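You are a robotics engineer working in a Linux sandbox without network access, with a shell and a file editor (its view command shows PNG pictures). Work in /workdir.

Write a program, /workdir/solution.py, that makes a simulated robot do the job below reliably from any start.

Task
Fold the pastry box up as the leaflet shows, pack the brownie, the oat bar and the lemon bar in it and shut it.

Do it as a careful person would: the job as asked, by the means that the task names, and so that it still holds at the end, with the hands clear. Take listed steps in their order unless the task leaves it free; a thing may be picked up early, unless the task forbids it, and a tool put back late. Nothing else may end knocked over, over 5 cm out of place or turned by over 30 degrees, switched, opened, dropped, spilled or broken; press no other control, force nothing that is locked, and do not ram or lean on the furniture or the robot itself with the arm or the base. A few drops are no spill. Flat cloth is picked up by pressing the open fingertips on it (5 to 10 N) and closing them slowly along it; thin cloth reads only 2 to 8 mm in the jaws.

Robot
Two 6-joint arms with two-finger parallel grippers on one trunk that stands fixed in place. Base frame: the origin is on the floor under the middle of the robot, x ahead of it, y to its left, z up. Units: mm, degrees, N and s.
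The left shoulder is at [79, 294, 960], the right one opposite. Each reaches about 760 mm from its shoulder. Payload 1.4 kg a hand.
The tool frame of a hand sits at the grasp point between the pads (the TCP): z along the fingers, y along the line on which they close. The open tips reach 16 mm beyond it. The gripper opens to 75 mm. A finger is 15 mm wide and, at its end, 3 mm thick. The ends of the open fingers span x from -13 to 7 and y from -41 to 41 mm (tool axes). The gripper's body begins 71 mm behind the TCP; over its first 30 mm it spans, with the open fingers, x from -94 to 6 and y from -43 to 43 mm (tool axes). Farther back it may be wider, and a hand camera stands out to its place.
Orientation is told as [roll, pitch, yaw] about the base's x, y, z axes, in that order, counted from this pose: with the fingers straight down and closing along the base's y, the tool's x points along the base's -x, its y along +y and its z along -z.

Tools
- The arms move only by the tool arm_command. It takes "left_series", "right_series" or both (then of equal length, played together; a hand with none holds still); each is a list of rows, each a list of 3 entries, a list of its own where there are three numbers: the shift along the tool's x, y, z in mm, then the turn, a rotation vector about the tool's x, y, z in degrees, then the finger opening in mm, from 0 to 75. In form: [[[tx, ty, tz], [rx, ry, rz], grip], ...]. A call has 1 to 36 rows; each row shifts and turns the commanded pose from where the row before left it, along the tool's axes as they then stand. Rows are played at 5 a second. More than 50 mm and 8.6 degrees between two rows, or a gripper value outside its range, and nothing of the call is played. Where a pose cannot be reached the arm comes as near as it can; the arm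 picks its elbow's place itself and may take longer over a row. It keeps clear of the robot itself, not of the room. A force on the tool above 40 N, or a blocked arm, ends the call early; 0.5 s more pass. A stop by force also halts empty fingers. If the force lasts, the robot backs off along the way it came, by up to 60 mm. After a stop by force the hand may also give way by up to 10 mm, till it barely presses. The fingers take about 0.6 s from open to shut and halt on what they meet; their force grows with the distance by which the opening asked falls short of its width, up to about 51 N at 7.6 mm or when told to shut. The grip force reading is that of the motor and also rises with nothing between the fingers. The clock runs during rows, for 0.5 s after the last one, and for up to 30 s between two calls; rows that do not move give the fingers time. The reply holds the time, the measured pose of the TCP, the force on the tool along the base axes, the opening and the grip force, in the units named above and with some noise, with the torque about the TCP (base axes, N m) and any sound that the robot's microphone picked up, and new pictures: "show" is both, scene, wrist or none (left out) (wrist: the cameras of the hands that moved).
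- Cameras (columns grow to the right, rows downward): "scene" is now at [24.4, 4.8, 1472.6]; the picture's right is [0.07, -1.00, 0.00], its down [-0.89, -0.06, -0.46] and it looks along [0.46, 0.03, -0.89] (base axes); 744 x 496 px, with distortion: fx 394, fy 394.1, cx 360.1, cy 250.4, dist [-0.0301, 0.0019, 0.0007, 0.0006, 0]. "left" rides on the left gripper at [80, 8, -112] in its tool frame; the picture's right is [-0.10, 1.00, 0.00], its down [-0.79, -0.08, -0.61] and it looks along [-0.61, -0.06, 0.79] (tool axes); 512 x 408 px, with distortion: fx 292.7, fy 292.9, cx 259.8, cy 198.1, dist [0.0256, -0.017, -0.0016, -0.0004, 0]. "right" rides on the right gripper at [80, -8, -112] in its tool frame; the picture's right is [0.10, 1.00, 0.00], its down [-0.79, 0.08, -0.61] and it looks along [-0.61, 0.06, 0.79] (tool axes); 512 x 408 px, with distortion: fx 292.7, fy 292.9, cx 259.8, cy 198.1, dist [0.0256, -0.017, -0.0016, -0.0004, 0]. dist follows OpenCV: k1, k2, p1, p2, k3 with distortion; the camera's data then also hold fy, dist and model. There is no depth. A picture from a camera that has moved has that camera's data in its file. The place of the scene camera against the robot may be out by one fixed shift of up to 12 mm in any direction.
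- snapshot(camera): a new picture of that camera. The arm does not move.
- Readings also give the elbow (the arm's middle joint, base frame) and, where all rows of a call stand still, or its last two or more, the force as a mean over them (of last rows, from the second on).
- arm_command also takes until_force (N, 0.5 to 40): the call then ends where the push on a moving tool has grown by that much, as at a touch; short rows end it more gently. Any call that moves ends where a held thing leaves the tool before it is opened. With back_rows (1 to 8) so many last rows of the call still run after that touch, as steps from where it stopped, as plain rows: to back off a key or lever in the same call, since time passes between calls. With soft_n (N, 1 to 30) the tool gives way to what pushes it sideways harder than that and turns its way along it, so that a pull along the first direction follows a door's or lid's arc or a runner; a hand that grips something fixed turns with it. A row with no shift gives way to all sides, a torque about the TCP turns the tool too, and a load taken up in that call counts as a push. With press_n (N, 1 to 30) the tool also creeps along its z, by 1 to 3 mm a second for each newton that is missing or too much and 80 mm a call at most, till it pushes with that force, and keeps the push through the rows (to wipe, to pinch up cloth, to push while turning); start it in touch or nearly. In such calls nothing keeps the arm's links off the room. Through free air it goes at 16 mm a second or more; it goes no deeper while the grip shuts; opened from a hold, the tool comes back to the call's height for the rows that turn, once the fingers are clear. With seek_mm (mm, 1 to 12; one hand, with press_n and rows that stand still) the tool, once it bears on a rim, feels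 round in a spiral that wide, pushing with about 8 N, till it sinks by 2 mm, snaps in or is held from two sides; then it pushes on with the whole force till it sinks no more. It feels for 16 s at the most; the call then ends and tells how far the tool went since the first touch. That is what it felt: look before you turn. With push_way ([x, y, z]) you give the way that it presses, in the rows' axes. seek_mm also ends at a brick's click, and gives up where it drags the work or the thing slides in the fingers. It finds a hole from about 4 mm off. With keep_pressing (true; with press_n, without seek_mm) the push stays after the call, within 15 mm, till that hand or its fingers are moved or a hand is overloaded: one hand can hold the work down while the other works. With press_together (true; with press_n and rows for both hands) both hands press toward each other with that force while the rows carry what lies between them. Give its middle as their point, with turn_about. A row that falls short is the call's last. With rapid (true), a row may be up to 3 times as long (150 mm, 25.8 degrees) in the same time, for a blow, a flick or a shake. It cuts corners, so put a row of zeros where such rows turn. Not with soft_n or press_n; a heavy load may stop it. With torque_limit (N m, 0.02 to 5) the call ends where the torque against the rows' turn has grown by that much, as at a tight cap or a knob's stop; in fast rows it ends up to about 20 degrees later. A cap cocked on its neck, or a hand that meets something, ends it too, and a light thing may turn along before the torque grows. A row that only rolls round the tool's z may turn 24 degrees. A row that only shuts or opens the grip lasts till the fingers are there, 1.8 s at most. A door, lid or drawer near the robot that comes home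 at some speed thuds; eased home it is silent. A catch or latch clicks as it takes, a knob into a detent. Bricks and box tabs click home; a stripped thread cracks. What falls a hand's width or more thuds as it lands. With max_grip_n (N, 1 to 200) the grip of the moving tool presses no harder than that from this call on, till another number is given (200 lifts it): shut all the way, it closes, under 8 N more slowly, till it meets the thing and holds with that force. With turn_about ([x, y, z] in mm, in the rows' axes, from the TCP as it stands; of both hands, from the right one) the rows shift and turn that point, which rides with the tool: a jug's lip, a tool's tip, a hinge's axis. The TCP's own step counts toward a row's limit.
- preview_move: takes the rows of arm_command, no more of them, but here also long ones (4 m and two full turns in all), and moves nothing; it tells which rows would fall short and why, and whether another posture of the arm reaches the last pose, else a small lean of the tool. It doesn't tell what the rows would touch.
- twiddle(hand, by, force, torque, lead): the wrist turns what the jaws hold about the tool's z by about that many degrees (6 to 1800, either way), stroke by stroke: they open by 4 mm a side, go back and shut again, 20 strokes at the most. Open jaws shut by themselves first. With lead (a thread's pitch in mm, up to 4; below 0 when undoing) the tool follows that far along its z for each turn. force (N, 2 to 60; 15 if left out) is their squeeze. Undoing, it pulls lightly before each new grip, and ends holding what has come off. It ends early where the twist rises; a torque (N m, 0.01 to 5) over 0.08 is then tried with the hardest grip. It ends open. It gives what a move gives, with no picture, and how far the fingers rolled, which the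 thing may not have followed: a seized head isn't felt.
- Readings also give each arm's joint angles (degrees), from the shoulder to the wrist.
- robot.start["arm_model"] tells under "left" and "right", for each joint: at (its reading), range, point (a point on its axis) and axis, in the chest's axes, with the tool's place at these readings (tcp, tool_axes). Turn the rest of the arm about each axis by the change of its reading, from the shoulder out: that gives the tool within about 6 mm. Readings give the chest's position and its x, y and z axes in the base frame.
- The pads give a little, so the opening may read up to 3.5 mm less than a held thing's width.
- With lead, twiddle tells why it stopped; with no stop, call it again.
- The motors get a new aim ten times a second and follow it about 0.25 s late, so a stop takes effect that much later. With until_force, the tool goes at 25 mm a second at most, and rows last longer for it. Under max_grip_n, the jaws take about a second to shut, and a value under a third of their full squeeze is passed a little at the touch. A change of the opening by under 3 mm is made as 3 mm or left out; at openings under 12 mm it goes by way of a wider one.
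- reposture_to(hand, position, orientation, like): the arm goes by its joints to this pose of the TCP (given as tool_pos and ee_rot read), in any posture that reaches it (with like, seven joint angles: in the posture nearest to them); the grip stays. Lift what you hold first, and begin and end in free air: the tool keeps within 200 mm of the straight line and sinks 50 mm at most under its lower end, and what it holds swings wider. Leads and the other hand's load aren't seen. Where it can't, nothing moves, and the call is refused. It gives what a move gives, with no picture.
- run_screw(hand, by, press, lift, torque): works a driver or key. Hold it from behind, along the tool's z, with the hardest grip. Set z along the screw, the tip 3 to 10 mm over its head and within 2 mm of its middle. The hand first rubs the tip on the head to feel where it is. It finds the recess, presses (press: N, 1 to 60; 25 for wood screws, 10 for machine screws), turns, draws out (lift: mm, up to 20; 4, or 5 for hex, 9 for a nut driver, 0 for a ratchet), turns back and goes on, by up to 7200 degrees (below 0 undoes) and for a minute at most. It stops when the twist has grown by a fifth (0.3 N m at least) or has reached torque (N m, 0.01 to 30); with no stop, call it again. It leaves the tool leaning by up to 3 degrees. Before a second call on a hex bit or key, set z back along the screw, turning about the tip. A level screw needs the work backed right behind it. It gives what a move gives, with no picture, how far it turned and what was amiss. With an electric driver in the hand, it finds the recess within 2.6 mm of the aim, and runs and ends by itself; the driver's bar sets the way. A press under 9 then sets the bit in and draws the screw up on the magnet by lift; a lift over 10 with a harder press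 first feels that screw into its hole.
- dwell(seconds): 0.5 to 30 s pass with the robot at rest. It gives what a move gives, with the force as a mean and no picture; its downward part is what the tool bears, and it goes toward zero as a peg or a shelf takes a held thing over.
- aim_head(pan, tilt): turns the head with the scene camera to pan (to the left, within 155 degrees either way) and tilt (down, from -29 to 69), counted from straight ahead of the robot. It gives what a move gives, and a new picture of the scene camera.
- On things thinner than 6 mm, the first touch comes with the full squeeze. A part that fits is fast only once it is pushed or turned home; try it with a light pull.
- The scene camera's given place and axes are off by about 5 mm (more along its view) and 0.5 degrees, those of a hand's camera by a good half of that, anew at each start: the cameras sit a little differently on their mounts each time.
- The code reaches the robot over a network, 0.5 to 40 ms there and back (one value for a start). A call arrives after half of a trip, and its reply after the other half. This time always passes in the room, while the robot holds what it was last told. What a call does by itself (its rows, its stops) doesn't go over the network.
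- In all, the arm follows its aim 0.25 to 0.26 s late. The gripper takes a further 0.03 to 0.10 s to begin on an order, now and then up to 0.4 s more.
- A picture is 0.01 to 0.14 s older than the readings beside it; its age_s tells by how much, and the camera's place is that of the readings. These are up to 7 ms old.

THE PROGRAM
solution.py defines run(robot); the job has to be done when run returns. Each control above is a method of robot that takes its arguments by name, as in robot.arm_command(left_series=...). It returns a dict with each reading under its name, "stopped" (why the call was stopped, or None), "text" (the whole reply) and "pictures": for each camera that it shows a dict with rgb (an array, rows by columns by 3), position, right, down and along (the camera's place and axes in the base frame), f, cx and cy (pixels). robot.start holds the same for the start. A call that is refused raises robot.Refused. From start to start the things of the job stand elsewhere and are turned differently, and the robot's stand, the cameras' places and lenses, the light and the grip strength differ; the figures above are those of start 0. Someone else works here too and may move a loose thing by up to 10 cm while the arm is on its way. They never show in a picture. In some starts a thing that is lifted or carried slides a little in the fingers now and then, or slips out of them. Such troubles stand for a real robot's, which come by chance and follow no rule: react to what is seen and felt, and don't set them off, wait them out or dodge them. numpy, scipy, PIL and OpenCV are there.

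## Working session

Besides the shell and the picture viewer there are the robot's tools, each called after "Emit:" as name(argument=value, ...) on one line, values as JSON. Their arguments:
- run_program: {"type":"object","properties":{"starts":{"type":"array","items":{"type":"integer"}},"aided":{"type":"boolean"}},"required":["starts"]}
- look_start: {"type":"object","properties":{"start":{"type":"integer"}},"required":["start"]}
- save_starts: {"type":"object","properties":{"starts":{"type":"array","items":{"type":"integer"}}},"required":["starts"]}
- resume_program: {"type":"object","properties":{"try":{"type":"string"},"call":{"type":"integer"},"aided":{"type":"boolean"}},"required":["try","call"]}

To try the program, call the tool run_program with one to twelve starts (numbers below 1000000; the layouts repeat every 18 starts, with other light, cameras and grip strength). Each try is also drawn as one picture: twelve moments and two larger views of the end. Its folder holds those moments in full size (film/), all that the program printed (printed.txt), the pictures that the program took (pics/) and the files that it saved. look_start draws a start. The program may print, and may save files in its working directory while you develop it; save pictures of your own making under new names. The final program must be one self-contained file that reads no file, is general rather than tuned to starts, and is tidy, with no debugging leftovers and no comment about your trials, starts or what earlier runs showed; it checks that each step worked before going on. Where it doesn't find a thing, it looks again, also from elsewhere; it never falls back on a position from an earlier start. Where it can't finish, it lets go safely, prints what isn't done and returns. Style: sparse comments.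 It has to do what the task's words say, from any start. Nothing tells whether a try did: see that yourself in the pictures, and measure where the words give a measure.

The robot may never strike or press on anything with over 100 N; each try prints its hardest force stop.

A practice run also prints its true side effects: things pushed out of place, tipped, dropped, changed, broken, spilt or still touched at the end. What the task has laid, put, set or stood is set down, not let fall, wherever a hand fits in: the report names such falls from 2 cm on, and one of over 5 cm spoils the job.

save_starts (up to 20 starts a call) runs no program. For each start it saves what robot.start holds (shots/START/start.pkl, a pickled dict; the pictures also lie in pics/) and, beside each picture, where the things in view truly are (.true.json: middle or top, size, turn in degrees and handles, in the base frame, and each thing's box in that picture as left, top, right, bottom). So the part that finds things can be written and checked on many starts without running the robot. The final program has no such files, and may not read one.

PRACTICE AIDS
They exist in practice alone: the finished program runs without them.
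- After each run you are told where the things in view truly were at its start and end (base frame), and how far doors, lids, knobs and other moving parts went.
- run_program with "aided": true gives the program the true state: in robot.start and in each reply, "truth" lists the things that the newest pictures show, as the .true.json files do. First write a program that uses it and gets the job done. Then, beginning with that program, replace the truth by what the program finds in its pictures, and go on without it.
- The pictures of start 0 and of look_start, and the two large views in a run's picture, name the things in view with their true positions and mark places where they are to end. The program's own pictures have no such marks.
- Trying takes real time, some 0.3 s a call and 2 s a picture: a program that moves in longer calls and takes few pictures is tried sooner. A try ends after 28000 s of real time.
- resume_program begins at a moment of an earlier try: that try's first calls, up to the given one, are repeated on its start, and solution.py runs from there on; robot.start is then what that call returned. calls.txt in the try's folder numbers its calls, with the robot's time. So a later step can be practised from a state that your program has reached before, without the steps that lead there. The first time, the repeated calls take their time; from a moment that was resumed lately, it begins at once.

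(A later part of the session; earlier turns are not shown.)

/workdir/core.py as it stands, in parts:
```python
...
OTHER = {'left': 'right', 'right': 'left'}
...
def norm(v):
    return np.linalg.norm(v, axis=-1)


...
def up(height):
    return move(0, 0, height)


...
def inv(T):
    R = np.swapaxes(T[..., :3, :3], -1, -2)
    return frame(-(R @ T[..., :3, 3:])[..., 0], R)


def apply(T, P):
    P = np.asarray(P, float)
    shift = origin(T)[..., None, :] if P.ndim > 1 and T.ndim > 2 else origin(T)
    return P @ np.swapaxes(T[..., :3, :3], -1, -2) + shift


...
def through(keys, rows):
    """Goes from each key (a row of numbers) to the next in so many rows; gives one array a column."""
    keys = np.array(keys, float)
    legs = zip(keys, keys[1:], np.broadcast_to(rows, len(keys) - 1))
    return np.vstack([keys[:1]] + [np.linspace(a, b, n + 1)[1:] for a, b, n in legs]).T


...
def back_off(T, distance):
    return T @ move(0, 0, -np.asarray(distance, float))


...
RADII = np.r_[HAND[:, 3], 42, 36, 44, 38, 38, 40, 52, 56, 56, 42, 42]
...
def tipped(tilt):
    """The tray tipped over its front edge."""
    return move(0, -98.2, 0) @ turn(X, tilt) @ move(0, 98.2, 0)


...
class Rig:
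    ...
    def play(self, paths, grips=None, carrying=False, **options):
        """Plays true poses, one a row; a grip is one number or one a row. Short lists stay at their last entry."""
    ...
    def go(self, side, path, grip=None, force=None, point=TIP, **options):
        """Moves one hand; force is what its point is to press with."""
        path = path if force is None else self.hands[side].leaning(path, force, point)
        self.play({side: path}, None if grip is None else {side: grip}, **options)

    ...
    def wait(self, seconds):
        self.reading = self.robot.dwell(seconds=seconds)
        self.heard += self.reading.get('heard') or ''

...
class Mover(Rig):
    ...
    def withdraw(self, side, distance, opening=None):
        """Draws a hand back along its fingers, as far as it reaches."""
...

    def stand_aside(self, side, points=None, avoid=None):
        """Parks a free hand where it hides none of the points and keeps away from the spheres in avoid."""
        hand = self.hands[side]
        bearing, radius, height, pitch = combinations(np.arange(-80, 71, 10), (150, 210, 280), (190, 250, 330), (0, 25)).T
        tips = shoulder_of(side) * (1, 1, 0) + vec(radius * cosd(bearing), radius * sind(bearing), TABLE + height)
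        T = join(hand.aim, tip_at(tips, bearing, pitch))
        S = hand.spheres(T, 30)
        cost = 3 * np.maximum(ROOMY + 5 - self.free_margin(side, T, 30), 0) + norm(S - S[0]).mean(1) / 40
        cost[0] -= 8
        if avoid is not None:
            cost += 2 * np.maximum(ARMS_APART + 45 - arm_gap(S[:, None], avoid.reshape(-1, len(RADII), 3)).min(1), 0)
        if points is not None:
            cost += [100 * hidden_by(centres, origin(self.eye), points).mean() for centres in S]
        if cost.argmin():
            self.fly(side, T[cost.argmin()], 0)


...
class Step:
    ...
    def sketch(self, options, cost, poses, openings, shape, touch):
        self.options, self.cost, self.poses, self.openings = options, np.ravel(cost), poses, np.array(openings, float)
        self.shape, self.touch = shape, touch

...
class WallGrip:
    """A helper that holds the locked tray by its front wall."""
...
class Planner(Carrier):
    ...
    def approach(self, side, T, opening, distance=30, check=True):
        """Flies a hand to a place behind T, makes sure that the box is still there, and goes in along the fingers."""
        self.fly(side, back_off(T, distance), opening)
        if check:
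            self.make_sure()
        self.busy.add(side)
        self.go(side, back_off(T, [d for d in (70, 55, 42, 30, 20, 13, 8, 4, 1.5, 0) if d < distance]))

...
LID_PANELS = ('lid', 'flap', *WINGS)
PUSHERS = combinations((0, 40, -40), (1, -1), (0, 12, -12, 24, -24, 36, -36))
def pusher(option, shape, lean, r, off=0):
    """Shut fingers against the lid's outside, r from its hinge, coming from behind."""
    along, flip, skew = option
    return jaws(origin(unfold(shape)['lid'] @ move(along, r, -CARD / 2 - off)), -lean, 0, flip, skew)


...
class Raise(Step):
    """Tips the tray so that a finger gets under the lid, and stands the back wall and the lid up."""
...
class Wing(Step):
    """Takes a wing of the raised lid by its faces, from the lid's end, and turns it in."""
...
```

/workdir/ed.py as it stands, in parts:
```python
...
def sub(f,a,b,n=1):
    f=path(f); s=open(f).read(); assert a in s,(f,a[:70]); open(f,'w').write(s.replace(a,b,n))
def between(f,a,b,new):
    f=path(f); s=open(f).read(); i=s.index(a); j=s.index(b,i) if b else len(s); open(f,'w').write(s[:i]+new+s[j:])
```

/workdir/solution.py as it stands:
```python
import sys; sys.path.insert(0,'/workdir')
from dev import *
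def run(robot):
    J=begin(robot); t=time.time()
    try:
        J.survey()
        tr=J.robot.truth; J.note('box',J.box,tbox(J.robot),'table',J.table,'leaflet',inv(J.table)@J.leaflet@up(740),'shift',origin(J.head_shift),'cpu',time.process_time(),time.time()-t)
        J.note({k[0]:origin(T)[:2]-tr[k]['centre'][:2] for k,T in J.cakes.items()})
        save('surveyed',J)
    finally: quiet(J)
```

```bash
cd /workdir && cat src/j_tray.py
```

```text
# ---------------------------------------------------------------- folding the tray
# Card springs back: a crease keeps about 0.63 of what it was bent beyond its first 11 degrees.

def kept(angle):
    return max(0.63 * (angle - 11), 0)


def on_panel(along, angle, r, n=0):
    """In a crease's frame: the point r out on its panel and n over it."""
    return vec(along, r * cosd(angle) - n * sind(angle), r * sind(angle) + n * cosd(angle))


SIDES = ('far side', 'near side')
EARS = ('far front ear', 'near front ear', 'far back ear', 'near back ear')
WIDTH = {'far side': 55.3, 'near side': 55.3, 'inner': 53.5}
SPAN = {'far side': 60, 'near side': 60, 'inner': 20}


class Pinch(Step):
    """Takes a lying panel between crease and edge and rolls it up as far as the grip lasts."""

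    def __init__(self, angles, name):
        self.name, self.start, self.crease = name, angles.get(name, 0), hinge(angles, name)
        self.after = {**angles, name: 33}
        options = combinations(np.linspace(-SPAN[name], SPAN[name], 5), (1, -1), (40, 48, 58))
        along, flip, top = options.T[..., None]
        lean = top * (0, 0, 0.5, 1)
        self.sketch(options, abs(along) / 20 + (58 - top) / 2, back_off(self.pose(along, flip, lean, 62), (30, 0, 0, 0)), 62,
                    {**angles, name: self.start + lean}, with_children([name]))

    def pose(self, along, flip, lean, opening):
        return self.crease @ jaws(on_panel(along, lean, 1, CARD / 2), lean - np.degrees(2.7 / opening), opening, flip)

    def do(self, job, side, along, flip, top):
        width, press = WIDTH[self.name] * cosd(self.start) - 1, -22 * Z

        def pose(lean, opening=width):
            return job.box @ self.pose(along, flip, lean, opening)

        job.approach(side, pose(0, width + 7), width + 7)
        job.go(side, pose(0, width + 7), force=ramp(press, 5, 2))
        job.go(side, pose(0, width + vec(4, 0, 0, 0, 0, 0)), width - 7, press, max_grip_n=14)
        lean, top, rate = 0, min(top, round(67 - self.start)), 0.25 if self.start < 10 else 0.5
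        while lean < top and job.squeeze(side) > 2.5:
            leans = np.arange(lean, min(top, lean + 4) + 0.01, rate)[1:] if lean else np.arange(1.0, 8)
            job.go(side, pose(leans), force=press, point=TIP + (inner_tip(width, flip) - TIP) * np.minimum(leans / 3, 1)[:, None])
            lean = leans[-1]
        held = job.squeeze(side) > 2.5
        job.note('pinched', lean, held, job.opening(side))
        job.angles[self.name] = max(self.start, kept(self.start + lean - (0 if held else 4)))
        if held:
            job.wait(4)
            leans = np.arange(lean, 0.45 * lean, -3)
            job.go(side, pose(leans), force=press, point=inner_tip(width, flip))
            lean = leans[-1]
        job.go(side, up(vec(0, 3, 3, 3, 3)) @ pose(lean), [width - 7] * 2 + [width + 10])
        job.withdraw(side, 35)
        return {self.name: 6}


def squeeze_pose(crease, along, flip, opening):
    return crease @ jaws(vec(along, -1.5, CARD / 2), 0, opening, flip)


def squeeze_up(job, side, name, along, flip):
    """Shuts the jaws on a propped panel, which stands it upright between them."""
    crease = job.box @ hinge(job.angles, name)
    wide = min(71, WIDTH[name] * cosd(job.angles[name]) + 9)
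    job.approach(side, squeeze_pose(crease, along, flip, wide), wide + 3, 30 + 25 * sind(job.angles[name]))
    job.go(side, squeeze_pose(crease, along, flip, wide), force=ramp(-12 * Z, 3), point=inner_tip(wide, flip))
    openings = np.r_[np.linspace(wide, 3, int(wide / 3.2) + 2), 3, 3]
    job.go(side, squeeze_pose(crease, along, flip, openings), openings, -12 * Z, inner_tip(openings, flip), max_grip_n=30)
    job.note('squeezed', job.opening(side))
    if job.opening(side) > 12:
        job.angles[name] = min(job.angles[name], 15)
        raise Failed(f'the {name} did not stand up')


def clamp(job, side, T, name):
    job.go(side, T, [0] * 4, max_grip_n=200)
    job.note('clamped', job.opening(side))
    if not 0.8 < job.opening(side) < 7:
        raise Failed(f'missed the {name}')


class Fold(Step):
    """Takes a propped side by its faces and bends it well past upright."""
    TOP = 152

    def __init__(self, angles, name):
        self.name, self.crease, self.after = name, hinge(angles, name), {**angles, name: 84}
        options = combinations(np.linspace(-60, 60, 5), (1, -1), (0, -12, 12, -24, 24, -36, 36))
        along, flip, skew = options.T[..., None]
        poses = join(back_off(squeeze_pose(self.crease, along, flip, vec(64, 64, 3)), (40, 0, 0)),
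                     back_off(self.pose(along, flip, skew, vec(88, 120, self.TOP)), (50, 0, 0)))
        self.sketch(options, abs(along) / 20 + abs(skew) / 4, poses, (64, 64, 3, 30, 3, 3),
                    {**angles, name: vec(35, 35, 90, 88, 120, self.TOP)}, with_children([name]))

    def pose(self, along, flip, skew, angle, r=15):
        return self.crease @ turn(X, angle) @ by_faces(along, r, -90, flip, skew)

    def do(self, job, side, along, flip, skew):
        def pose(angle):
            return job.box @ self.pose(along, flip, skew, angle)

        squeeze_up(job, side, self.name, along, flip)
        job.angles[self.name] = kept(90)
        job.go(side, job.box @ self.pose(along, flip, skew * np.r_[0, 0, np.linspace(0, 1, 7)], 90, np.r_[3, 8, [15] * 7]), 6)
        clamp(job, side, pose(90), self.name)
        angles = np.linspace(90, self.TOP, 16)
        job.go(side, pose(angles), force=-Z * (1 + (angles[:, None] - 90) / 20))
        job.wait(8)
        job.go(side, pose(np.linspace(self.TOP, 88, 12)))
        job.angles[self.name] = 84
        job.set_grip(side, 30)
        job.withdraw(side, 52)
        return {self.name: 6}


def outward(name):
    """Along a flap's crease, +1 or -1: toward an ear's top or a wing's front end."""
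    return np.sign(PANELS[name].outline[:, 0].mean())


class Ear(Step):
    """Takes an ear by its faces from above and turns it in, in two strokes if the wrist can't do it in one."""

    def __init__(self, angles, name):
        self.name, self.before, self.side = name, dict(angles), PANELS[name].parent
        self.start, self.after = angles.get(name, 0), {**angles, name: 83}
        self.helper = Finger(angles, (0, -50, 50), (30, -20, 70, -65, 125, -125, 185, 240))
        options = combinations((1, -1), (0, 12, -12, 24, -24), (142, 130) if self.start > 20 else (142, 130, 110, 90, 70), (0, 14))
        flip, skew, top, lead = options.T[..., None]
        turned = self.start + lead + (top - self.start - lead) * (0, 0, 0.5, 1)
        self.sketch(options, abs(skew) / 4 + (142 - top) / 4 + 6 * (top < 130) + lead / 3,
                    back_off(self.pose(flip, skew, turned), (30, 0, 0, 0)), (34, 34, 3, 3), self.folds(turned), [name, self.side])

    def folds(self, angle):
        lean = self.before[self.side]
        return {**self.before, self.name: angle, self.side: np.interp(angle - self.start, (0, 20), (lean, min(lean, 83)))}

    def pose(self, flip, skew, angle):
        s = outward(self.name)
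        return unfold(self.folds(angle))[self.name] @ by_faces(39 * s, 34, 90 + 90 * s, flip, skew)

    def do(self, job, side, flip, skew, top, lead):
        angles = np.linspace(self.start + lead, top, int((top - self.start) / 6) + 2)
        path = job.box @ self.pose(flip, skew, angles)
        job.approach(side, path[0], 36)
        clamp(job, side, path[0], self.name)
        job.go(side, path)
        job.wait(8)
        job.note('turned', job.opening(side))
        job.angles[self.name] = max(kept(top), self.start)
        job.go(side, path[angles > kept(top) - 4][::-1])
        job.set_grip(side, 24)
        job.withdraw(side, 32)
        return {self.name: 8}


FRONT_PANELS = ('front', 'top', 'inner', *EARS[:2])


class Lift(Step):
    """Takes the propped inner wall by its faces and raises the front wall with it."""
    name = 'front wall'

    def __init__(self, angles):
        self.helper, self.after = Finger(angles, (0, -45, 45), (50, 70, 25, 0)), {**angles, 'front': 41, 'top': 0, 'inner': 32}
        options = combinations((0, 20, -20), (1, -1), (0, 14, -14, 28, -28))
        along, flip, skew = options.T[..., None]
        poses = join(back_off(squeeze_pose(hinge({}, 'inner'), along, flip, vec(60, 60)), (35, 0)),
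                     back_off(self.pose(along, flip, skew, vec(0, 90, 45)), (0, 0, 35)))
        shape = {**angles, 'front': vec(0, 0, 0, 90, 45), 'top': vec(0, 0, 45, 0, 10), 'inner': vec(35, 35, 45, 0, 35)}
        self.sketch(options, abs(along) / 10 + abs(skew) / 4, poses, (60, 60, 3, 3, 40), shape, FRONT_PANELS)

    def pose(self, along, flip, skew, angle, r=35):
        return unfold({'front': angle, 'top': (90 - angle) / 2, 'inner': (90 - angle) / 2})['inner'] @ by_faces(along, r, -90, flip, skew)

    def do(self, job, side, along, flip, skew):
        def pose(angle):
            return job.box @ self.pose(along, flip, skew, angle)

        squeeze_up(job, side, 'inner', along, flip)
        job.go(side, job.box @ self.pose(along, flip, skew * vec(0, 0, 0.2, 0.5, 0.8, 1), 0, vec(3, 8, 15, 22, 29, 35)), 6)
        clamp(job, side, pose(0), 'inner wall')
        angles = np.linspace(0, 90, 21)
        pull = 2.5 * vec(0, sind(angles), cosd(angles)) * np.minimum(angles / 20, 1)[:, None]
        job.go(side, pose(angles), force=pull @ job.box[:3, :3].T)
        job.wait(6)
        job.note('lifted', job.opening(side))
        job.go(side, pose(np.linspace(90, 45, 9)))
        job.angles = self.after
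        job.set_grip(side, 40)
        job.withdraw(side, 35)
        return {'front': 8}


class Lock(Step):
    """Turns the inner wall over the ears with open jaws and presses its tabs home with the palm."""
    name, bearing = 'inner wall', vec(0, -93, 0)
    PALM = vec(-94, 0, -64)
    # The inner fingertip's distance from the base's middle and its height, then lean, opening, share of the skew and rows.
    SWEEP = np.array([(190, 78, 0, 45, 0, 0), (100, 88, 0, 45, 0, 11), (80, 86, -12, 58, 0, 5), (66, 78, -25, 58, 0, 5),
                      (60, 66, -25, 48, 0, 5), (58, 56, -18, 43, 0, 5), (57, 49, -12.4, 42, 0, 5), (60, 38, -9, 38.5, 0.23, 7),
                      (66, 30, -3.6, 32, 0.64, 7), (72, 26, 0, 26, 1, 7)])

    def __init__(self, angles):
        self.helper = Finger(angles, (0, -45, 45), (50, 70, 25, 125))
        self.after = {**angles, **dict.fromkeys(FRONT_PANELS + SIDES + EARS, 90)}
        options = combinations((45, 60, 72), (1, -1), (22, 18))
        along, flip, skew = options.T[..., None]
        shape = {**angles, 'front': vec(41, 41, 90, 90), 'top': vec(0, 0, 20, 80), 'inner': vec(32, 32, 60, 95)}
        self.sketch(options, (along - 45) / 8 + (22 - skew), self.pose(along, flip, skew, *self.SWEEP[[0, 0, 3, 9], :5].T),
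                    (45, 45, 58, 26), shape, FRONT_PANELS)

    def pose(self, along, flip, skew, y, z, lean, opening, share):
        return FRONT @ jaws(vec(along * flip, y, z - 2.1 * (22 - skew) * share), lean, opening, flip, skew * share)

    def do(self, job, side, along, flip, skew):
        keys = through(self.SWEEP[:, :5], self.SWEEP[1:, 5].astype(int))
        path = job.box @ self.pose(along, flip, skew, *keys)
        job.fly(side, path[0], 45)
        job.make_sure()
        job.busy.add(side)
        job.go(side, path, keys[3], ramp(job.box[:3, :3] @ vec(0, 1.5, -2), 12, len(path) - 12))
        job.angles.update(front=51, top=31, inner=70)
        job.heard = ''

        def press(*keys):
            force, opening = through(keys, 8)
            width = np.maximum(opening, 9.5)
            job.go(side, job.box @ self.pose(along, flip, skew, 98.3 - width, 24, 0, width, 1), opening, -force[:, None] * Z, self.PALM)
            job.note('pressed', keys[-1], job.opening(side), job.heard)

        press((0, 26), (14, 26), (20, 26), (26, 26))
        job.wait(5)
        press((26, 26), (20, 18), (20, 12), (20, 6))
        press((20, 6), (24, 14), (30, 14))
        for _ in range(3):
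            press((30, 14), (30, 6), (30, 14))
            if job.heard.count('click') >= 2:
                break
        press((30, 14), (0, 14), (0, 24))
        if job.heard.count('click') >= 2:
            job.angles = self.after
        job.go(side, up(vec(5, 15, 30, 45)) @ job.hands[side].aim)
        job.busy.discard(side)
        return {} if locked(job.angles) else {'front': 15}
```

```bash
cd /workdir && cat src/k_lid.py src/l_run.py
```

```text
# ---------------------------------------------------------------- the lid

WINGS = ('near wing', 'far wing')
LID_PANELS = ('lid', 'flap', *WINGS)
PUSHERS = combinations((0, 40, -40), (1, -1), (0, 12, -12, 24, -24, 36, -36))


def pusher(option, shape, lean, r, off=0):
    """Shut fingers against the lid's outside, r from its hinge, coming from behind."""
    along, flip, skew = option
    return jaws(origin(unfold(shape)['lid'] @ move(along, r, -CARD / 2 - off)), -lean, 0, flip, skew)


def lid_angle(angles):
    return angles.get('back', 0) + angles.get('lid', 0)


class Raise(Step):
    """Tips the tray so that a finger gets under the lid, and stands the back wall and the lid up."""
    name = 'back wall'
    # Tilt, then the back wall and the lid as the finger would have them, its lean, and rows.
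    KEYS = np.array([(45, -22, -14, 68, 0), (45, -8, -4, 68, 5), (20, 22, 6, 67, 12), (0, 52, 13, 65, 10), (0, 90, 24, 55, 14)])

    def __init__(self, angles):
        self.after, self.r = {**angles, 'back': 34, 'lid': 7}, 152 if angles.get('flap', 0) > 25 else 200
        tilt, back, lid, lean = np.vstack([self.KEYS[[0, 0, 2, 3, 4], :4], (0, 15, 2, 68)]).T
        poses = back_off(pusher(PUSHERS.T[..., None], {'tilt': tilt, 'back': back, 'lid': lid}, lean, self.r), (80, 0, 0, 0, 0, 10))
        shape = {**angles, 'tilt': tilt * (0, 1, 1, 1, 1, 1), 'back': np.r_[angles.get('back', 0) - vec(0, 8), back[2:5], 34],
                 'lid': np.r_[angles.get('lid', 0) - vec(0, 4), lid[2:5], 7]}
        self.helper = WallGrip(shape)
        self.sketch(PUSHERS, abs(PUSHERS[:, 0]) / 20 + abs(PUSHERS[:, 2]) / 6, poses, [0] * 6, shape, LID_PANELS)

    def do(self, job, side, *option):
        other = OTHER[side]
        grip = inv(job.box) @ job.hands[other].aim

        def pose(tilt, back, lid, lean):
            return job.box @ pusher(option, {'tilt': tilt, 'back': back, 'lid': lid}, lean, self.r)

        keys = through(self.KEYS[:, :4], self.KEYS[1:, 4])
        job.fly(side, back_off(pose(*self.KEYS[0, :4]), 80), 0)
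        job.go(other, job.box @ tipped(np.linspace(0, 45, 18)) @ grip)
        job.busy.add(side)
        job.go(side, back_off(pose(*self.KEYS[0, :4]), np.linspace(80, 0, 6)))
        job.play({side: pose(*keys), other: job.box @ tipped(keys[0]) @ grip})
        job.wait(8)
        job.go(side, pose(*through([self.KEYS[-1, :4], self.KEYS[-2, :4], (0, 15, 2, 68)], 9)))
        job.angles = self.after
        job.withdraw(side, 10)
        return {'back': 12, 'lid': 3}


class Wing(Step):
    """Takes a wing of the raised lid by its faces, from the lid's end, and turns it in."""

    def __init__(self, angles, name):
        self.name, self.before, self.start = name, dict(angles), angles.get(name, 0)
        self.after = {**angles, name: 84}
        self.helper = WallGrip({**angles, 'tilt': vec(0, 24)})
        options = combinations((0, 12, 24), (0, 12, -12, 24), (150, 140))
        tilt, skew, top = options.T[..., None]
        turned = self.start + (top - self.start) * (0, 0, 0.5, 1)
        self.sketch(options, tilt / 6 + abs(skew) / 4 + (150 - top), back_off(self.pose(tilt, skew, turned), (55, 0, 0, 0)), (60, 60, 3, 3),
                    {**angles, name: turned, 'tilt': tilt, 'flap': angles.get('flap', 0) - vec(0, 0, 0, 35)}, [name, 'lid', 'flap'])

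    def pose(self, tilt, skew, angle):
        s = outward(self.name)
        return unfold({**self.before, 'tilt': tilt, self.name: angle})[self.name] @ by_faces(144 * s, 32, 90 + 90 * s, s, skew)

    def do(self, job, side, tilt, skew, top):
        other = OTHER[side]
        angles = np.linspace(self.start, top, int((top - self.start) / 5) + 2)
        path = job.box @ self.pose(tilt, skew, angles)
        tipping = job.box @ tipped(np.linspace(0, tilt, 10)) @ inv(job.box) @ job.hands[other].aim
        job.go(other, tipping)
        job.angles['tilt'] = tilt
        job.approach(side, path[0], 60, 55, check=False)
        clamp(job, side, path[0], self.name)
        job.go(side, path)
        job.wait(8)
        job.note('turned', job.opening(side))
        job.angles[self.name] = max(kept(top) - 3, self.start)
        job.go(side, path[angles > kept(top) - 6][::-1])
        job.set_grip(side, 30)
        job.withdraw(side, 55)
        job.go(other, tipping[::-1])
        del job.angles['tilt']
        return {self.name: 6, 'back': 4}


class Flap(Step):
    """Takes the flap by its faces and bends it over, letting the lid down as far as the arm needs."""
    name, TOP = 'flap', 152

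    def __init__(self, angles):
        self.before, self.start = dict(angles), angles.get('flap', 0)
        self.helper, self.after = WallGrip(self.before), {**angles, 'flap': 88, 'back': 4, 'lid': 3}
        options = combinations((0, 30, -30), (1, -1), (0, 12, -12, 24, -24), (0, 0.3, 0.6))
        along, flip, skew, share = options.T[..., None]
        turned = vec(self.start, self.start, max(self.start, 60), self.TOP, 88)
        shape = self.folds(turned, share)
        self.sketch(options, abs(along) / 20 + abs(skew) / 4 + 4 * share, back_off(self.pose(along, flip, skew, shape), (60, 0, 0, 0, 50)),
                    (60, 60, 3, 3, 30), shape, ['flap'])

    def folds(self, angle, share):
        left = 1 - (1 - share) * np.minimum((angle - self.start) / 60, 1)
        return {**self.before, 'flap': angle, 'back': left * self.before['back'], 'lid': left * self.before['lid']}

    def pose(self, along, flip, skew, shape):
        return unfold(shape)['flap'] @ by_faces(along, 15, -90, flip, skew)

    def do(self, job, side, along, flip, skew, share):
        angles = np.linspace(self.start, self.TOP, 40)
        path = job.box @ self.pose(along, flip, skew, self.folds(angles, share))
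        job.approach(side, path[0], 60, 60)
        clamp(job, side, path[0], 'flap')
        job.go(side, path, force=-Z * np.maximum(angles[:, None] - 70, 0) / 20)
        job.wait(8)
        job.note('turned', job.opening(side))
        job.go(side, path[angles > 85][::-1])
        job.angles = {**self.after, 'back': 5 + share * self.before['back']}
        job.set_grip(side, 30)
        job.withdraw(side, 50)
        return {'back': 8, 'flap': 6}


class Tucker:
    """A helper that holds the front wall down with a fingertip, and then pushes the flap in behind it."""
    opening, touch = 0, ('flap', 'front', 'top', 'inner')
    options = combinations((0, 30, -30), (1, -1), (0, 15, -15, 30, -30))
    cost = abs(options[:, 0]) / 15 + abs(options[:, 2]) / 6

    def __init__(self, shape):
        self.shape, self.option = shape, None

    @staticmethod
    def on_wall(option):
        along, flip, skew = option
        return FRONT @ jaws(vec(along, 92.5, 57), -32, 0, flip, skew)

    @staticmethod
    def on_flap(option, lid, flap):
        along, flip, skew = option
        P = origin(unfold({'back': 90, 'lid': lid, 'flap': flap})['flap'] @ move(-along, 28, -CARD))
        return FRONT @ jaws(apply(FRONT, P), -45, 0, flip, skew)

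    def poses(self, side, boxes):
        option = self.options.T[..., None]
        return boxes[:, None, None] @ join(back_off(self.on_wall(option), (25, 0, 0)), back_off(self.on_flap(option, vec(65, 78, 78), vec(89, 105, 105)), (0, 0, 50)))

    def take(self, job, side, option):
        self.option = self.options[option]
        T = job.box @ self.on_wall(self.option)
        job.approach(side, T, 0, 25)
        job.go(side, T, force=ramp(-6 * Z, 4, 1))


class Close(Step):
    """Pushes the lid over from behind while the helper tucks the flap in, and presses it down."""
    name, bearing = 'lid', vec(0, -30, 0)

    def __init__(self, angles):
        back, lid = angles['back'], angles['lid']
        self.after = {**angles, 'back': 90, 'lid': 90, 'flap': 90}
        # The back wall, the lid, and the finger's lean, distance from the hinge and distance off the lid.
        self.keys = np.array([(back, lid, 66, 150, 18), (max(back, 60), max(lid, 15), 66, 150, 0), (90, max(lid, 30), 55, 140, 0),
                              (90, 55, 48, 130, 0), (90, 65, 45, 130, 0), (90, 78, 45, 130, 0), (90, 90, 35, 130, 0)])
        keys = self.keys[[0, 0, 2, 4, 5, 6]].T
        shape = {**angles, 'back': keys[0], 'lid': keys[1]}
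        self.helper = Tucker(shape)
        self.sketch(PUSHERS, abs(PUSHERS[:, 0]) / 15 + abs(PUSHERS[:, 2]) / 6, back_off(self.pose(PUSHERS.T[..., None], *keys), (38, 0, 0, 0, 0, 0)),
                    [0] * 6, shape, LID_PANELS)

    def pose(self, option, back, lid, lean, r, off=0):
        return pusher(option, {'back': back, 'lid': lid}, lean, r, off)

    def do(self, job, side, *option):
        other, tucker = OTHER[side], self.helper

        def pose(*keys):
            return job.box @ self.pose(option, *keys)

        def tucking(lid, flap):
            return job.box @ tucker.on_flap(tucker.option, lid, flap)

        job.approach(side, pose(*self.keys[0]), 0, 38, check=False)
        job.go(side, pose(*through(self.keys[:4], 10)))
        wall, flap = tucker.on_wall(tucker.option), job.angles['flap']
        job.go(other, join(job.box @ move(0, vec(0, 0, -15), vec(0, 3, 8)) @ wall, tucking(55, flap - 29), tucking(55, flap - 29)))
        lid, flap = through([(55, flap - 29), (64, flap - 19), (65, flap), (70, 105), (78, 105)], (6, 5, 7, 8))
        job.play({side: pose(90, lid, np.interp(lid, (55, 64), (48, 45)), 130), other: tucking(lid, flap)})
        job.go(other, back_off(tucking(78, 105), (4, 8)))
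        job.withdraw(other, 45)
        for keys in np.array_split(through(self.keys[5:], 14), 3, axis=1):
            job.go(side, pose(*keys))
            lag = (origin(job.pose(side)) - origin(job.hands[side].aim))[2]
            job.note('closing', keys[1, -1], lag)
            if lag > 6:
                break
        else:
            job.go(side, pose(*self.keys[-1]), force=ramp(-10 * Z, 4))
            job.wait(3)
            job.angles = self.after
        job.go(side, up(np.arange(0, 60, 4)) @ job.hands[side].true(read_pose(job.reading, side)))
        job.withdraw(side, 20)
        return {'lid': 8, 'back': 4}


def remaining(angles, shift=0):
    """The leaflet's steps that are still to be done; shift changes the order among like ones."""
    steps = []

    def due(name, least):
        return angles.get(name, 0) < least

    def add(kind, *name):
        nonlocal angles
        if kind in (Wing, Flap, Close) and lid_angle(angles) < 30:
            add(Raise)
        steps.append(kind(angles, *name))
        angles = steps[-1].after

    def rolled(names):
        return names[shift % len(names):] + names[:shift % len(names)]

    if not locked(angles):
        for name in rolled(SIDES):
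            if due(name, 25):
                add(Pinch, name)
            if due(name, 72):
                add(Fold, name)
        if due('inner', 25) and due('front', 20):
            add(Pinch, 'inner')
        for name in rolled(EARS):
            if due(name, 65):
                add(Ear, name)
        if due('front', 20):
            add(Lift)
        add(Lock)
    for name in rolled(WINGS):
        if due(name, 70):
            add(Wing, name)
    if due('flap', 70):
        add(Flap)
    if due('lid', 84) or due('back', 80):
        add(Close)
    return steps
# ---------------------------------------------------------------- the job

class Job(Planner):
    def advance(self):
        """Does the next thing; tells whether there was any."""
        steps = remaining(self.angles)
        if not steps:
            return False
        step = next((s for s in (remaining(self.angles, shift)[0] for shift in range(4)) if self.can(s)), None)
        if step is None:
            self.place_for(steps)
        elif isinstance(step, Close) and self.cakes:
            self.pack(max(self.cakes, key=lambda name: CAKES[name][0]))
        else:
            self.perform(step)
        return True
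```

```bash
cd /workdir && cat dev.py fake.py t2.py t3.py t5.py why.py ed.py build.py
```

```text
# development wrapper: call counter, truth, checkpoints
import sys,pickle,os,time
sys.path.insert(0,'/workdir')
import core
from core import *
np.set_printoptions(precision=1,suppress=True,linewidth=200)
class Counted:
    def __init__(s,robot,n=0): s.r=robot; s.n=n; s.start=robot.start; s.Refused=robot.Refused; s.truth={}; s.fresh=[]; s.job=None; s.log=open('log.pkl','wb'); s.take(robot.start)
    def take(s,r):
        for t in r.get('truth') or []: s.truth[t['name'].replace('pastry box ','')]=t
        if r.get('truth'): s.fresh=[t['name'].replace('pastry box ','') for t in r['truth']]
    def __getattr__(s,k):
        f=getattr(s.r,k)
        def g(**a):
            s.n+=1
            try: r=f(**a)
            except s.Refused as e: print('  [%d] REFUSED'%s.n,k,e); s.n-=1; raise
            s.take(r)
            J=s.job; pickle.dump((s.n,k,a,{x:v for x,v in r.items() if x not in ('pictures','text','truth')},J and {x:h.command for x,h in J.hands.items()}),s.log); s.log.flush()
            if k=='reposture_to': print('  [%d] RESYNC'%s.n,a['hand'])
            for k2 in r:
                if not k2.startswith(('left','right','chest','head pan','time','text','pictures','truth','stop','taken')) or (k2=='stopped' and r[k2]): print('  [%d]'%s.n,k2,str(r[k2])[:110])
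            for l in r['text'].split('\n'):
                if l.split(':')[0] not in r and 'joints allow' not in l and l.strip(): print('  [%d] TEXT'%s.n,l[:200])
            return r
        return g
def fmt(w):
    if isinstance(w,np.ndarray) and w.shape==(4,4): return '(%.1f %.1f %.0f y%.1f)'%(*origin(w)-(0,0,740),yaw_of(w))
    if isinstance(w,dict): return '{'+' '.join(f'{k}={fmt(v)}' for k,v in w.items())+'}'
    return '%.1f'%w if isinstance(w,(float,np.floating)) else str(w)
SHORT={'front':'front wall','top':'wall top','inner':'inner wall','back':'back wall','lid':'lid','flap':'lid flap'}
for a,b in (('near','left'),('far','right')): SHORT.update({a+' side':b+' side',a+' front ear':b+' front ear',a+' back ear':b+' back ear',a+' wing':b+' lid wing'})
def tangles(r,fresh=False): return {k:r.truth[v]['now'] for k,v in SHORT.items() if v in r.truth and 'now' in r.truth[v] and (not fresh or v in r.fresh)}
def tbox(r):
    t=r.truth.get('pastry box'); return None if t is None else on_table(*t['centre'][:2],t['yaw'])
def pack_view(v):
    d={k:x for k,x in v.__dict__.items() if k not in ('rgb','colour','red','warm','tint')}; d['png']=cv2.imencode('.png',v.rgb)[1]; return d
def unpack_view(d):
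    v=View(dict(rgb=cv2.imdecode(d['png'],1),right=X,down=Y,along=Z,position=(0,0,0),f=1,cx=0,cy=0)); v.__dict__.update(d); return v
def note(s,*w):
    r=s.robot
    if w[0]=='observe':
        _,box,ang,agree,expected,views=w; tb=tbox(r); ta=tangles(r)
        pickle.dump(dict(views=[pack_view(v) for v in views],before=s.box,angles=dict(s.angles),box=box,found=ang,tbox=tb,tangles=ta,fresh=tangles(r,True)),open('obs_%04d.pkl'%r.n,'wb'))
        w=('observe',box,'%d/%d'%(agree,expected),*['%s %.0f>%.0f (%.0f)'%(k,s.angles.get(k,0),v,ta.get(k,np.nan)) for k,v in ang.items()])
        if tb is not None: w+=('err',np.r_[origin(box)[:2]-origin(tb)[:2],wrap(yaw_of(box)-yaw_of(tb))])
    print('[%d]'%r.n,*map(fmt,w),flush=True)
core.Surveyor.note=note
def save(name,J):
    r,rd=J.robot,J.reading; J.robot=None; J.reading={k:v for k,v in rd.items() if k!='pictures'}
    pickle.dump((r.n,J.__dict__,r.truth),open(name+'.pkl','wb')); J.robot,J.reading=r,rd; print('CHECKPOINT',name,'call',r.n)
def load(path,robot,cls=None):
    n,d,truth=pickle.load(open(f'/workdir/runs/{path}.pkl','rb')); cls=cls or getattr(core,'Job',Surveyor); J=cls.__new__(cls); J.__dict__.update(d); J.robot=Counted(robot,n); J.robot.truth={**truth,**J.robot.truth}; J.robot.job=J; return J
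def quiet(J): J.robot.aim_head(pan=150,tilt=-25)
def begin(robot,cls=None):
    J=(cls or getattr(core,'Job',Planner))(Counted(robot)); J.robot.job=J; return J
def calls(path):
    f=open('/workdir/runs/'+path+'/log.pkl','rb'); out=[]
    while True:
        try: out.append(pickle.load(f))
        except EOFError: return out
_settle=Rig.settle
def settle(s,side):
    c=s.hands[side].command; d,a=apart(c,read_pose(s.reading,side))
    if d>4.5 or a>1.8:
        q=joints_for(side,c); S=arm_spheres(side,q,s.opening(side)); g=CHEST.distance(S[:-3])-RADII[:-3]
        print('  [%d] HELD'%s.robot.n,side,'%.1f %.1f'%(d,a),'q',q,'dq',np.delete(s.reading[side+'_joint angles'],2)-q,'tip',apply(c,TIP),'chest',g.argmin(),g.min().round(),'F',s.reading[side+'_ft_force'])
    _settle(s,side)
Rig.settle=settle
# kinematic stand-in for the robot: checks planning and reach on all layouts
import sys,pickle,time,core
from core import *
import dev
from dev import fmt
class Fake:
    class Refused(Exception): pass
    def __init__(s):
        s.start=pickle.load(open('/workdir/shots/0/start.pkl','rb')); s.r=dict(s.start); s.T={k:read_pose(s.start,k) for k in SIDE}; s.n=0; s.rows=0; s.held={}; s.put('left',tip_at(vec(250,380,950),15)); s.put('right',tip_at(vec(200,-170,950),43)); s.start=dict(s.r)
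    def put(s,k,T):
        s.T[k]=T; s.r[k+'_tool_pos']=origin(T); s.r[k+'_ee_rot']=Rotation.from_matrix((T@DOWN)[:3,:3]).as_euler('xyz',degrees=True); s.r['stopped']=None
    def arm_command(s,**a):
        s.n+=1
        for k in SIDE:
            for t,r,g in a.get(k+'_series',[]):
                s.put(k,s.T[k]@nudge(np.r_[t,r])); s.r[k+'_opening']=max(g,s.held.get(k,2.5)); s.r[k+'_gripper_force']=10; s.rows+=1
                sl=slack(joints_for(k,s.T[k]))
                if sl<0: print('   !! limit',k,round(sl,1),joints_for(k,s.T[k]))
        s.r['heard']='click, click'; return dict(s.r)
    def dwell(s,seconds): s.n+=1; return dict(s.r)
def make(layout,cls,verbose=True):
    L=pickle.load(open('/workdir/layouts.pkl','rb'))[layout]
    class F(cls):
        def observe(s,loose=None,views=()): s.clear_view(apply(s.box,surface(s.angles,60)))
        def make_sure(s): pass
        def look(s,c): return None
        def look_closely(s,side,name): s.robot.held={side:CAKES[name][1]}
        def release(s,*a): s.robot.held={}; cls.release(s,*a)
        def approach(s,side,T,opening,*a,**k): s.robot.held[side]=9 if a==(45,) and opening==30 else 2.5; cls.approach(s,side,T,opening,*a,**k)
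        def note(s,*w):
            if verbose and w[0] not in ('pinched','squeezed','clamped','turned','pressed','lifted','wall','gripped','lowered','closing'): print(' ',*map(fmt,w),flush=True)
    J=F(Fake()); J.box,J.table,J.leaflet,J.cakes=L['box'],L['table'],L['leaflet'],dict(L['cakes']); J.blocks=furniture(J.table)+[leaflet_block(J.leaflet)]; J.eye=frame((24,5,1472))
    for h in J.hands.values(): h.lens=np.eye(4)
    return J
from fake import *
for lay in map(int,sys.argv[1:]):
    J=make(lay,Job); t=time.time(); print('layout',lay,fmt(J.box))
    try:
        for _ in range(45):
            if not J.advance(): print('DONE'); break
    except Failed as e: print('FAILED',e)
    print('time',round(time.time()-t),'calls',J.robot.n,'rows',J.robot.rows)
from fake import *
from why import *
J=make(int(sys.argv[1]),Job)
J.cakes={}
J.box=on_table(*map(float,sys.argv[2:5]))
print(J.box_margin(J.box[None]))
steps=remaining({})
for st in [steps[int(k)] for k in sys.argv[5:]] or steps:
    t=time.time(); m,c,side,o,h=J.rate(st,J.box[None],3); print(type(st).__name__,st.name,m,side,st.options[o])
    if m<8:
        P=apply(J.box,st.swept); print('    chest',CHEST.distance(P).min().round(),'room',J.room_gap(P,0).round())
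        for side in SIDE:
            M=J.margin(side,J.box@st.poses,st.openings,J.box,st.shape,st.touch)
            for i in np.argsort(-M.min(1))[:3]:
                if M[i].min()>-130: print('    ',side,st.options[i],why_step(J,st,side,i))
            i=np.argmax(M.min(1))
            if st.helper and M.min(1).max()>-10:
                H=st.helper; T=H.poses(OTHER[side],J.box[None])[0]; M=J.margin(OTHER[side],T,H.opening,J.box,H.shape,H.touch); j=np.argmax(M.min(1)); S=J.hands[OTHER[side]].spheres(T[j],H.opening); B=J.hands[side].spheres(J.box@st.poses[i],st.openings)
                print('       helper',j,M[j].round().tolist(),'gap',[round(arm_gap(S[min(k,len(S)-1)],B[k])) for k in range(len(B))])
from fake import *
first,last=map(int,sys.argv[1].split('-'))
for lay in map(int,sys.argv[2:]):
    J=make(lay,Job); J.cakes={}; rng=np.random.default_rng(1); X0=rng.uniform((280,-220,-35),(560,240,85),(6000,3)); print('layout',lay); steps=remaining({})
    J.angles=steps[first-1].after if first else {}
    B=on_table(*X0.T); ok=J.box_margin(B)>0; x,B=X0[ok][:500],B[ok][:500]; M=[]
    for st in steps[first:last+1]:
        t=time.time(); r=[J.rate(st,B[i:i+50]) for i in range(0,len(B),50)]; m,c,side,o,h=(np.concatenate(a) for a in zip(*r)); M.append(m); g=m>8
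        print('  %-5s %-15s %3d'%(type(st).__name__,st.name,g.sum()),g.any() and (np.percentile(x[g],[5,50,95],axis=0).T.round().astype(int).tolist()),g.any() and np.median(st.options[o[g]],0),m.max().round(),round(time.time()-t,1))
    m=np.array(M).min(0); print('   all',(m>8).sum(),m.max().round(),x[m.argmax()].round())
from core import *
def why(J,side,T,opening,box,angles,touch=(),other=None):
    """explains the margin of single poses"""
    h=J.hands[side]; q=h.joints(T); S=h.spheres(T,opening); B=arm_spheres(side,q-h.bend(q),opening); out={}
    sl=np.minimum(q-JOINT_LO,JOINT_HI-q); out['q%d=%.0f'%(sl.argmin(),q[sl.argmin()])]=3*(sl.min()-2)
    def put(n,d,k=1,c=0,first=0): out['%s#%d'%(n,d.argmin()+first)]=k*(d.min()-c)
    for n,b in zip(('wall','counter','behind','leaflet'),J.blocks): put(n,b.distance(S)-RADII,1,8)
    for n,t in J.cakes.items():
        if n not in touch: put(n,cake_block(n,t).distance(S)-RADII,2,2)
    put('table',S[FINGERS:,2]-RADII[FINGERS:]-743,3,0,FINGERS)
    if (S[:2,2]<749).any(): out['edge']=J.inland(S[:2]).min()-6
    put('chest',CHEST.distance(B[:-3])-RADII[:-3],2,11); put('shoulder',SHOULDERS[side].distance(B[:-3])-RADII[:-3],2,15)
    for n,p in unfold(angles).items():
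        if (apply(p,PANELS[n].outline)[:,2]>8).any():
            f=FINGERS if n in touch else TIPS; put(n,Block(box@p,PANELS[n].low,PANELS[n].high).distance(S[f:-4])-RADII[f:-4],3,0,f)
    if other is not None: out['other']=arm_gap(S,other)-ARMS_APART
    return ' '.join('%s:%.0f'%kv for kv in sorted(out.items(),key=lambda kv:kv[1])[:3] if kv[1]<20)
def why_step(J,st,side,i):
    size=st.poses.shape[:2]
    return [why(J,side,J.box@st.poses[i,k],st.openings[k],J.box,{n:np.broadcast_to(a,size)[i,k] for n,a in st.shape.items()},st.touch) for k in range(size[1])]
import glob
def path(f): return glob.glob('/workdir/src/'+f+'_*.py')[0]
def sub(f,a,b,n=1):
    f=path(f); s=open(f).read(); assert a in s,(f,a[:70]); open(f,'w').write(s.replace(a,b,n))
def between(f,a,b,new):
    f=path(f); s=open(f).read(); i=s.index(a); j=s.index(b,i) if b else len(s); open(f,'w').write(s[:i]+new+s[j:])
import glob,sys
src='\n\n'.join(open(f).read() for f in sorted(glob.glob('/workdir/src/*.py')))
open('/workdir/core.py','w').write(src)
if len(sys.argv)>1: open('/workdir/solution.py','w').write(src)
```

```bash
cd /workdir && cat > /tmp/e1.py <<'EOF'
from ed import *
between('k','class Raise(Step)','class Wing(Step)','''class Raise(Step):
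    """Tips the tray so that a finger gets under the lid, and stands the back wall and the lid up."""
    name = 'back wall'
    # Tilt, then the back wall and the lid as the finger would have them, and its lean.
    KEYS = np.array([(45, -22, -14, 66), (45, -8, -4, 66), (20, 22, 6, 66), (0, 52, 13, 63), (0, 90, 24, 55), (0, 28, 5, 60)])

    def __init__(self, angles):
        self.after, self.r = {**angles, 'back': 34, 'lid': 7}, 152 if angles.get('flap', 0) > 25 else 200
        self.tipped = {**angles, 'tilt': 45, 'back': angles.get('back', 0) - 9, 'lid': angles.get('lid', 0) - 5}
        tilt, back, lid, lean = self.KEYS[[0, 0, 2, 3, 4, 5]].T
        poses = back_off(pusher(PUSHERS.T[..., None], {'tilt': tilt, 'back': back, 'lid': lid}, lean, self.r), (30, 0, 0, 0, 0, 12))
        shape = {**angles, 'tilt': tilt, 'back': np.r_[[self.tipped['back']] * 2, back[2:5], 34],
                 'lid': np.r_[[self.tipped['lid']] * 2, lid[2:5], 7]}
        self.helper = WallGrip(shape)
        self.sketch(PUSHERS, abs(PUSHERS[:, 0]) / 20 + abs(PUSHERS[:, 2]) / 6, poses, [0] * 6, shape, LID_PANELS)

    def do(self, job, side, *option):
        other = OTHER[side]
        grip = inv(job.box) @ job.hands[other].aim

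        def pose(tilt, back, lid, lean):
            return job.box @ pusher(option, {'tilt': tilt, 'back': back, 'lid': lid}, lean, self.r)

        job.stand_aside(side, card=apply(job.box, self.swept))
        job.go(other, job.box @ tipped(np.linspace(0, 45, 18)) @ grip)
        job.angles = self.tipped
        job.approach(side, pose(*self.KEYS[0]), 0, check=False)
        keys = through(self.KEYS[:5], (5, 12, 10, 14))
        job.play({side: pose(*keys), other: job.box @ tipped(keys[0]) @ grip})
        job.angles = self.after
        job.wait(8)
        job.go(side, pose(*through(self.KEYS[[4, 3, 5]], 8)))
        job.withdraw(side, 12)
        return {'back': 12, 'lid': 3}


''')
sub('k',"(0, 12, -12, 24, -24, 36, -36))","(0, 12, -12, 24, -24, 36, -36, 48, -48))")
sub('f','''    def stand_aside(self, side, points=None, avoid=None):
        """Parks a free hand where it hides none of the points and keeps away from the spheres in avoid."""''','''    def stand_aside(self, side, points=None, avoid=None, card=None):
        """Parks a free hand where it hides none of the points, away from the arm's spheres in avoid and the points in card."""''')
sub('f','''        if points is not None:
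            cost +=''','''        if card is not None:
            cost += 2 * np.maximum(40 - (norm(S[:, :, None] - card[::3]).min(-1) - RADII).min(-1), 0)
        if points is not None:
            cost +=''')
EOF
python3 /tmp/e1.py 2>&1 || (cp /tmp/e1.py e1.py && python3 e1.py && rm e1.py); python3 build.py; time python3 t5.py 11-16 2 5 15
```

```text
layout 2
  Raise back wall         8 [[314, 351, 394], [12, 49, 91], [-13, -5, 13]] [  0.  -1. -42.] 18.0 5.3
  Wing  near wing         5 [[391, 450, 466], [-3, 138, 156], [13, 35, 44]] [ 24.  12. 150.] 13.0 2.0
  Wing  far wing         11 [[368, 438, 459], [-2, 151, 171], [19, 41, 49]] [ 24. -12. 140.] 23.0 1.9
  Flap  flap             28 [[321, 380, 444], [-24, 5, 44], [-14, -4, 8]] [-15.  -1. -24.   0.] 18.0 8.3
  Raise back wall        14 [[299, 334, 386], [40, 86, 134], [3, 9, 24]] [ 40.  -1. -24.] 25.0 6.1
  Close lid              32 [[314, 373, 414], [-24, 18, 118], [-20, 0, 20]] [  0.  -1. -30.] 25.0 7.8
   all 0 -18.0 [370.  -7.   7.]
layout 5
  Raise back wall        48 [[334, 398, 472], [-126, -26, 72], [-10, 3, 36]] [  0.  -1. -12.] 25.0 6.1
  Wing  near wing        50 [[399, 454, 511], [-147, -28, 83], [10, 30, 47]] [ 12.   0. 150.] 25.0 2.3
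  Wing  far wing         70 [[394, 440, 504], [-130, -23, 125], [11, 34, 49]] [ 12.   0. 150.] 25.0 2.2
  Flap  flap             12 [[322, 377, 455], [-160, -61, -19], [-19, -7, 0]] [-15.  -1. -24.   0.] 18.0 9.8
  Raise back wall        78 [[317, 393, 469], [-122, -11, 127], [-7, 10, 42]] [  0.  -1. -12.] 25.0 7.2
  Close lid              72 [[322, 406, 476], [-130, -11, 128], [-7, 11, 42]] [  0.  -1. -12.] 25.0 8.3
   all 0 -1.0 [468. -38.  18.]
layout 15
  Raise back wall       121 [[340, 454, 537], [-198, -94, 23], [-22, 9, 34]] [  0.  -1. -12.] 25.0 5.7
  Wing  near wing        75 [[406, 473, 546], [-197, -99, 103], [10, 31, 46]] [ 12.   0. 150.] 25.0 2.0
  Wing  far wing        114 [[325, 454, 542], [-201, -113, 84], [8, 31, 52]] [  0.   0. 150.] 25.0 1.8
  Flap  flap             35 [[313, 386, 477], [-196, -104, -39], [-29, -15, -1]] [-30.  -1. -24.   0.] 18.0 8.2
  Raise back wall       178 [[322, 429, 530], [-196, -72, 36], [-20, 9, 38]] [ 0. -1.  0.] 25.0 6.7
  Close lid             175 [[316, 426, 532], [-197, -83, 30], [-27, 8, 36]] [  0.  -1. -12.] 25.0 7.5
   all 0 -1.0 [468. -38.  18.]
real	1m42.702s
user	1m39.653s
sys	0m2.190s
```

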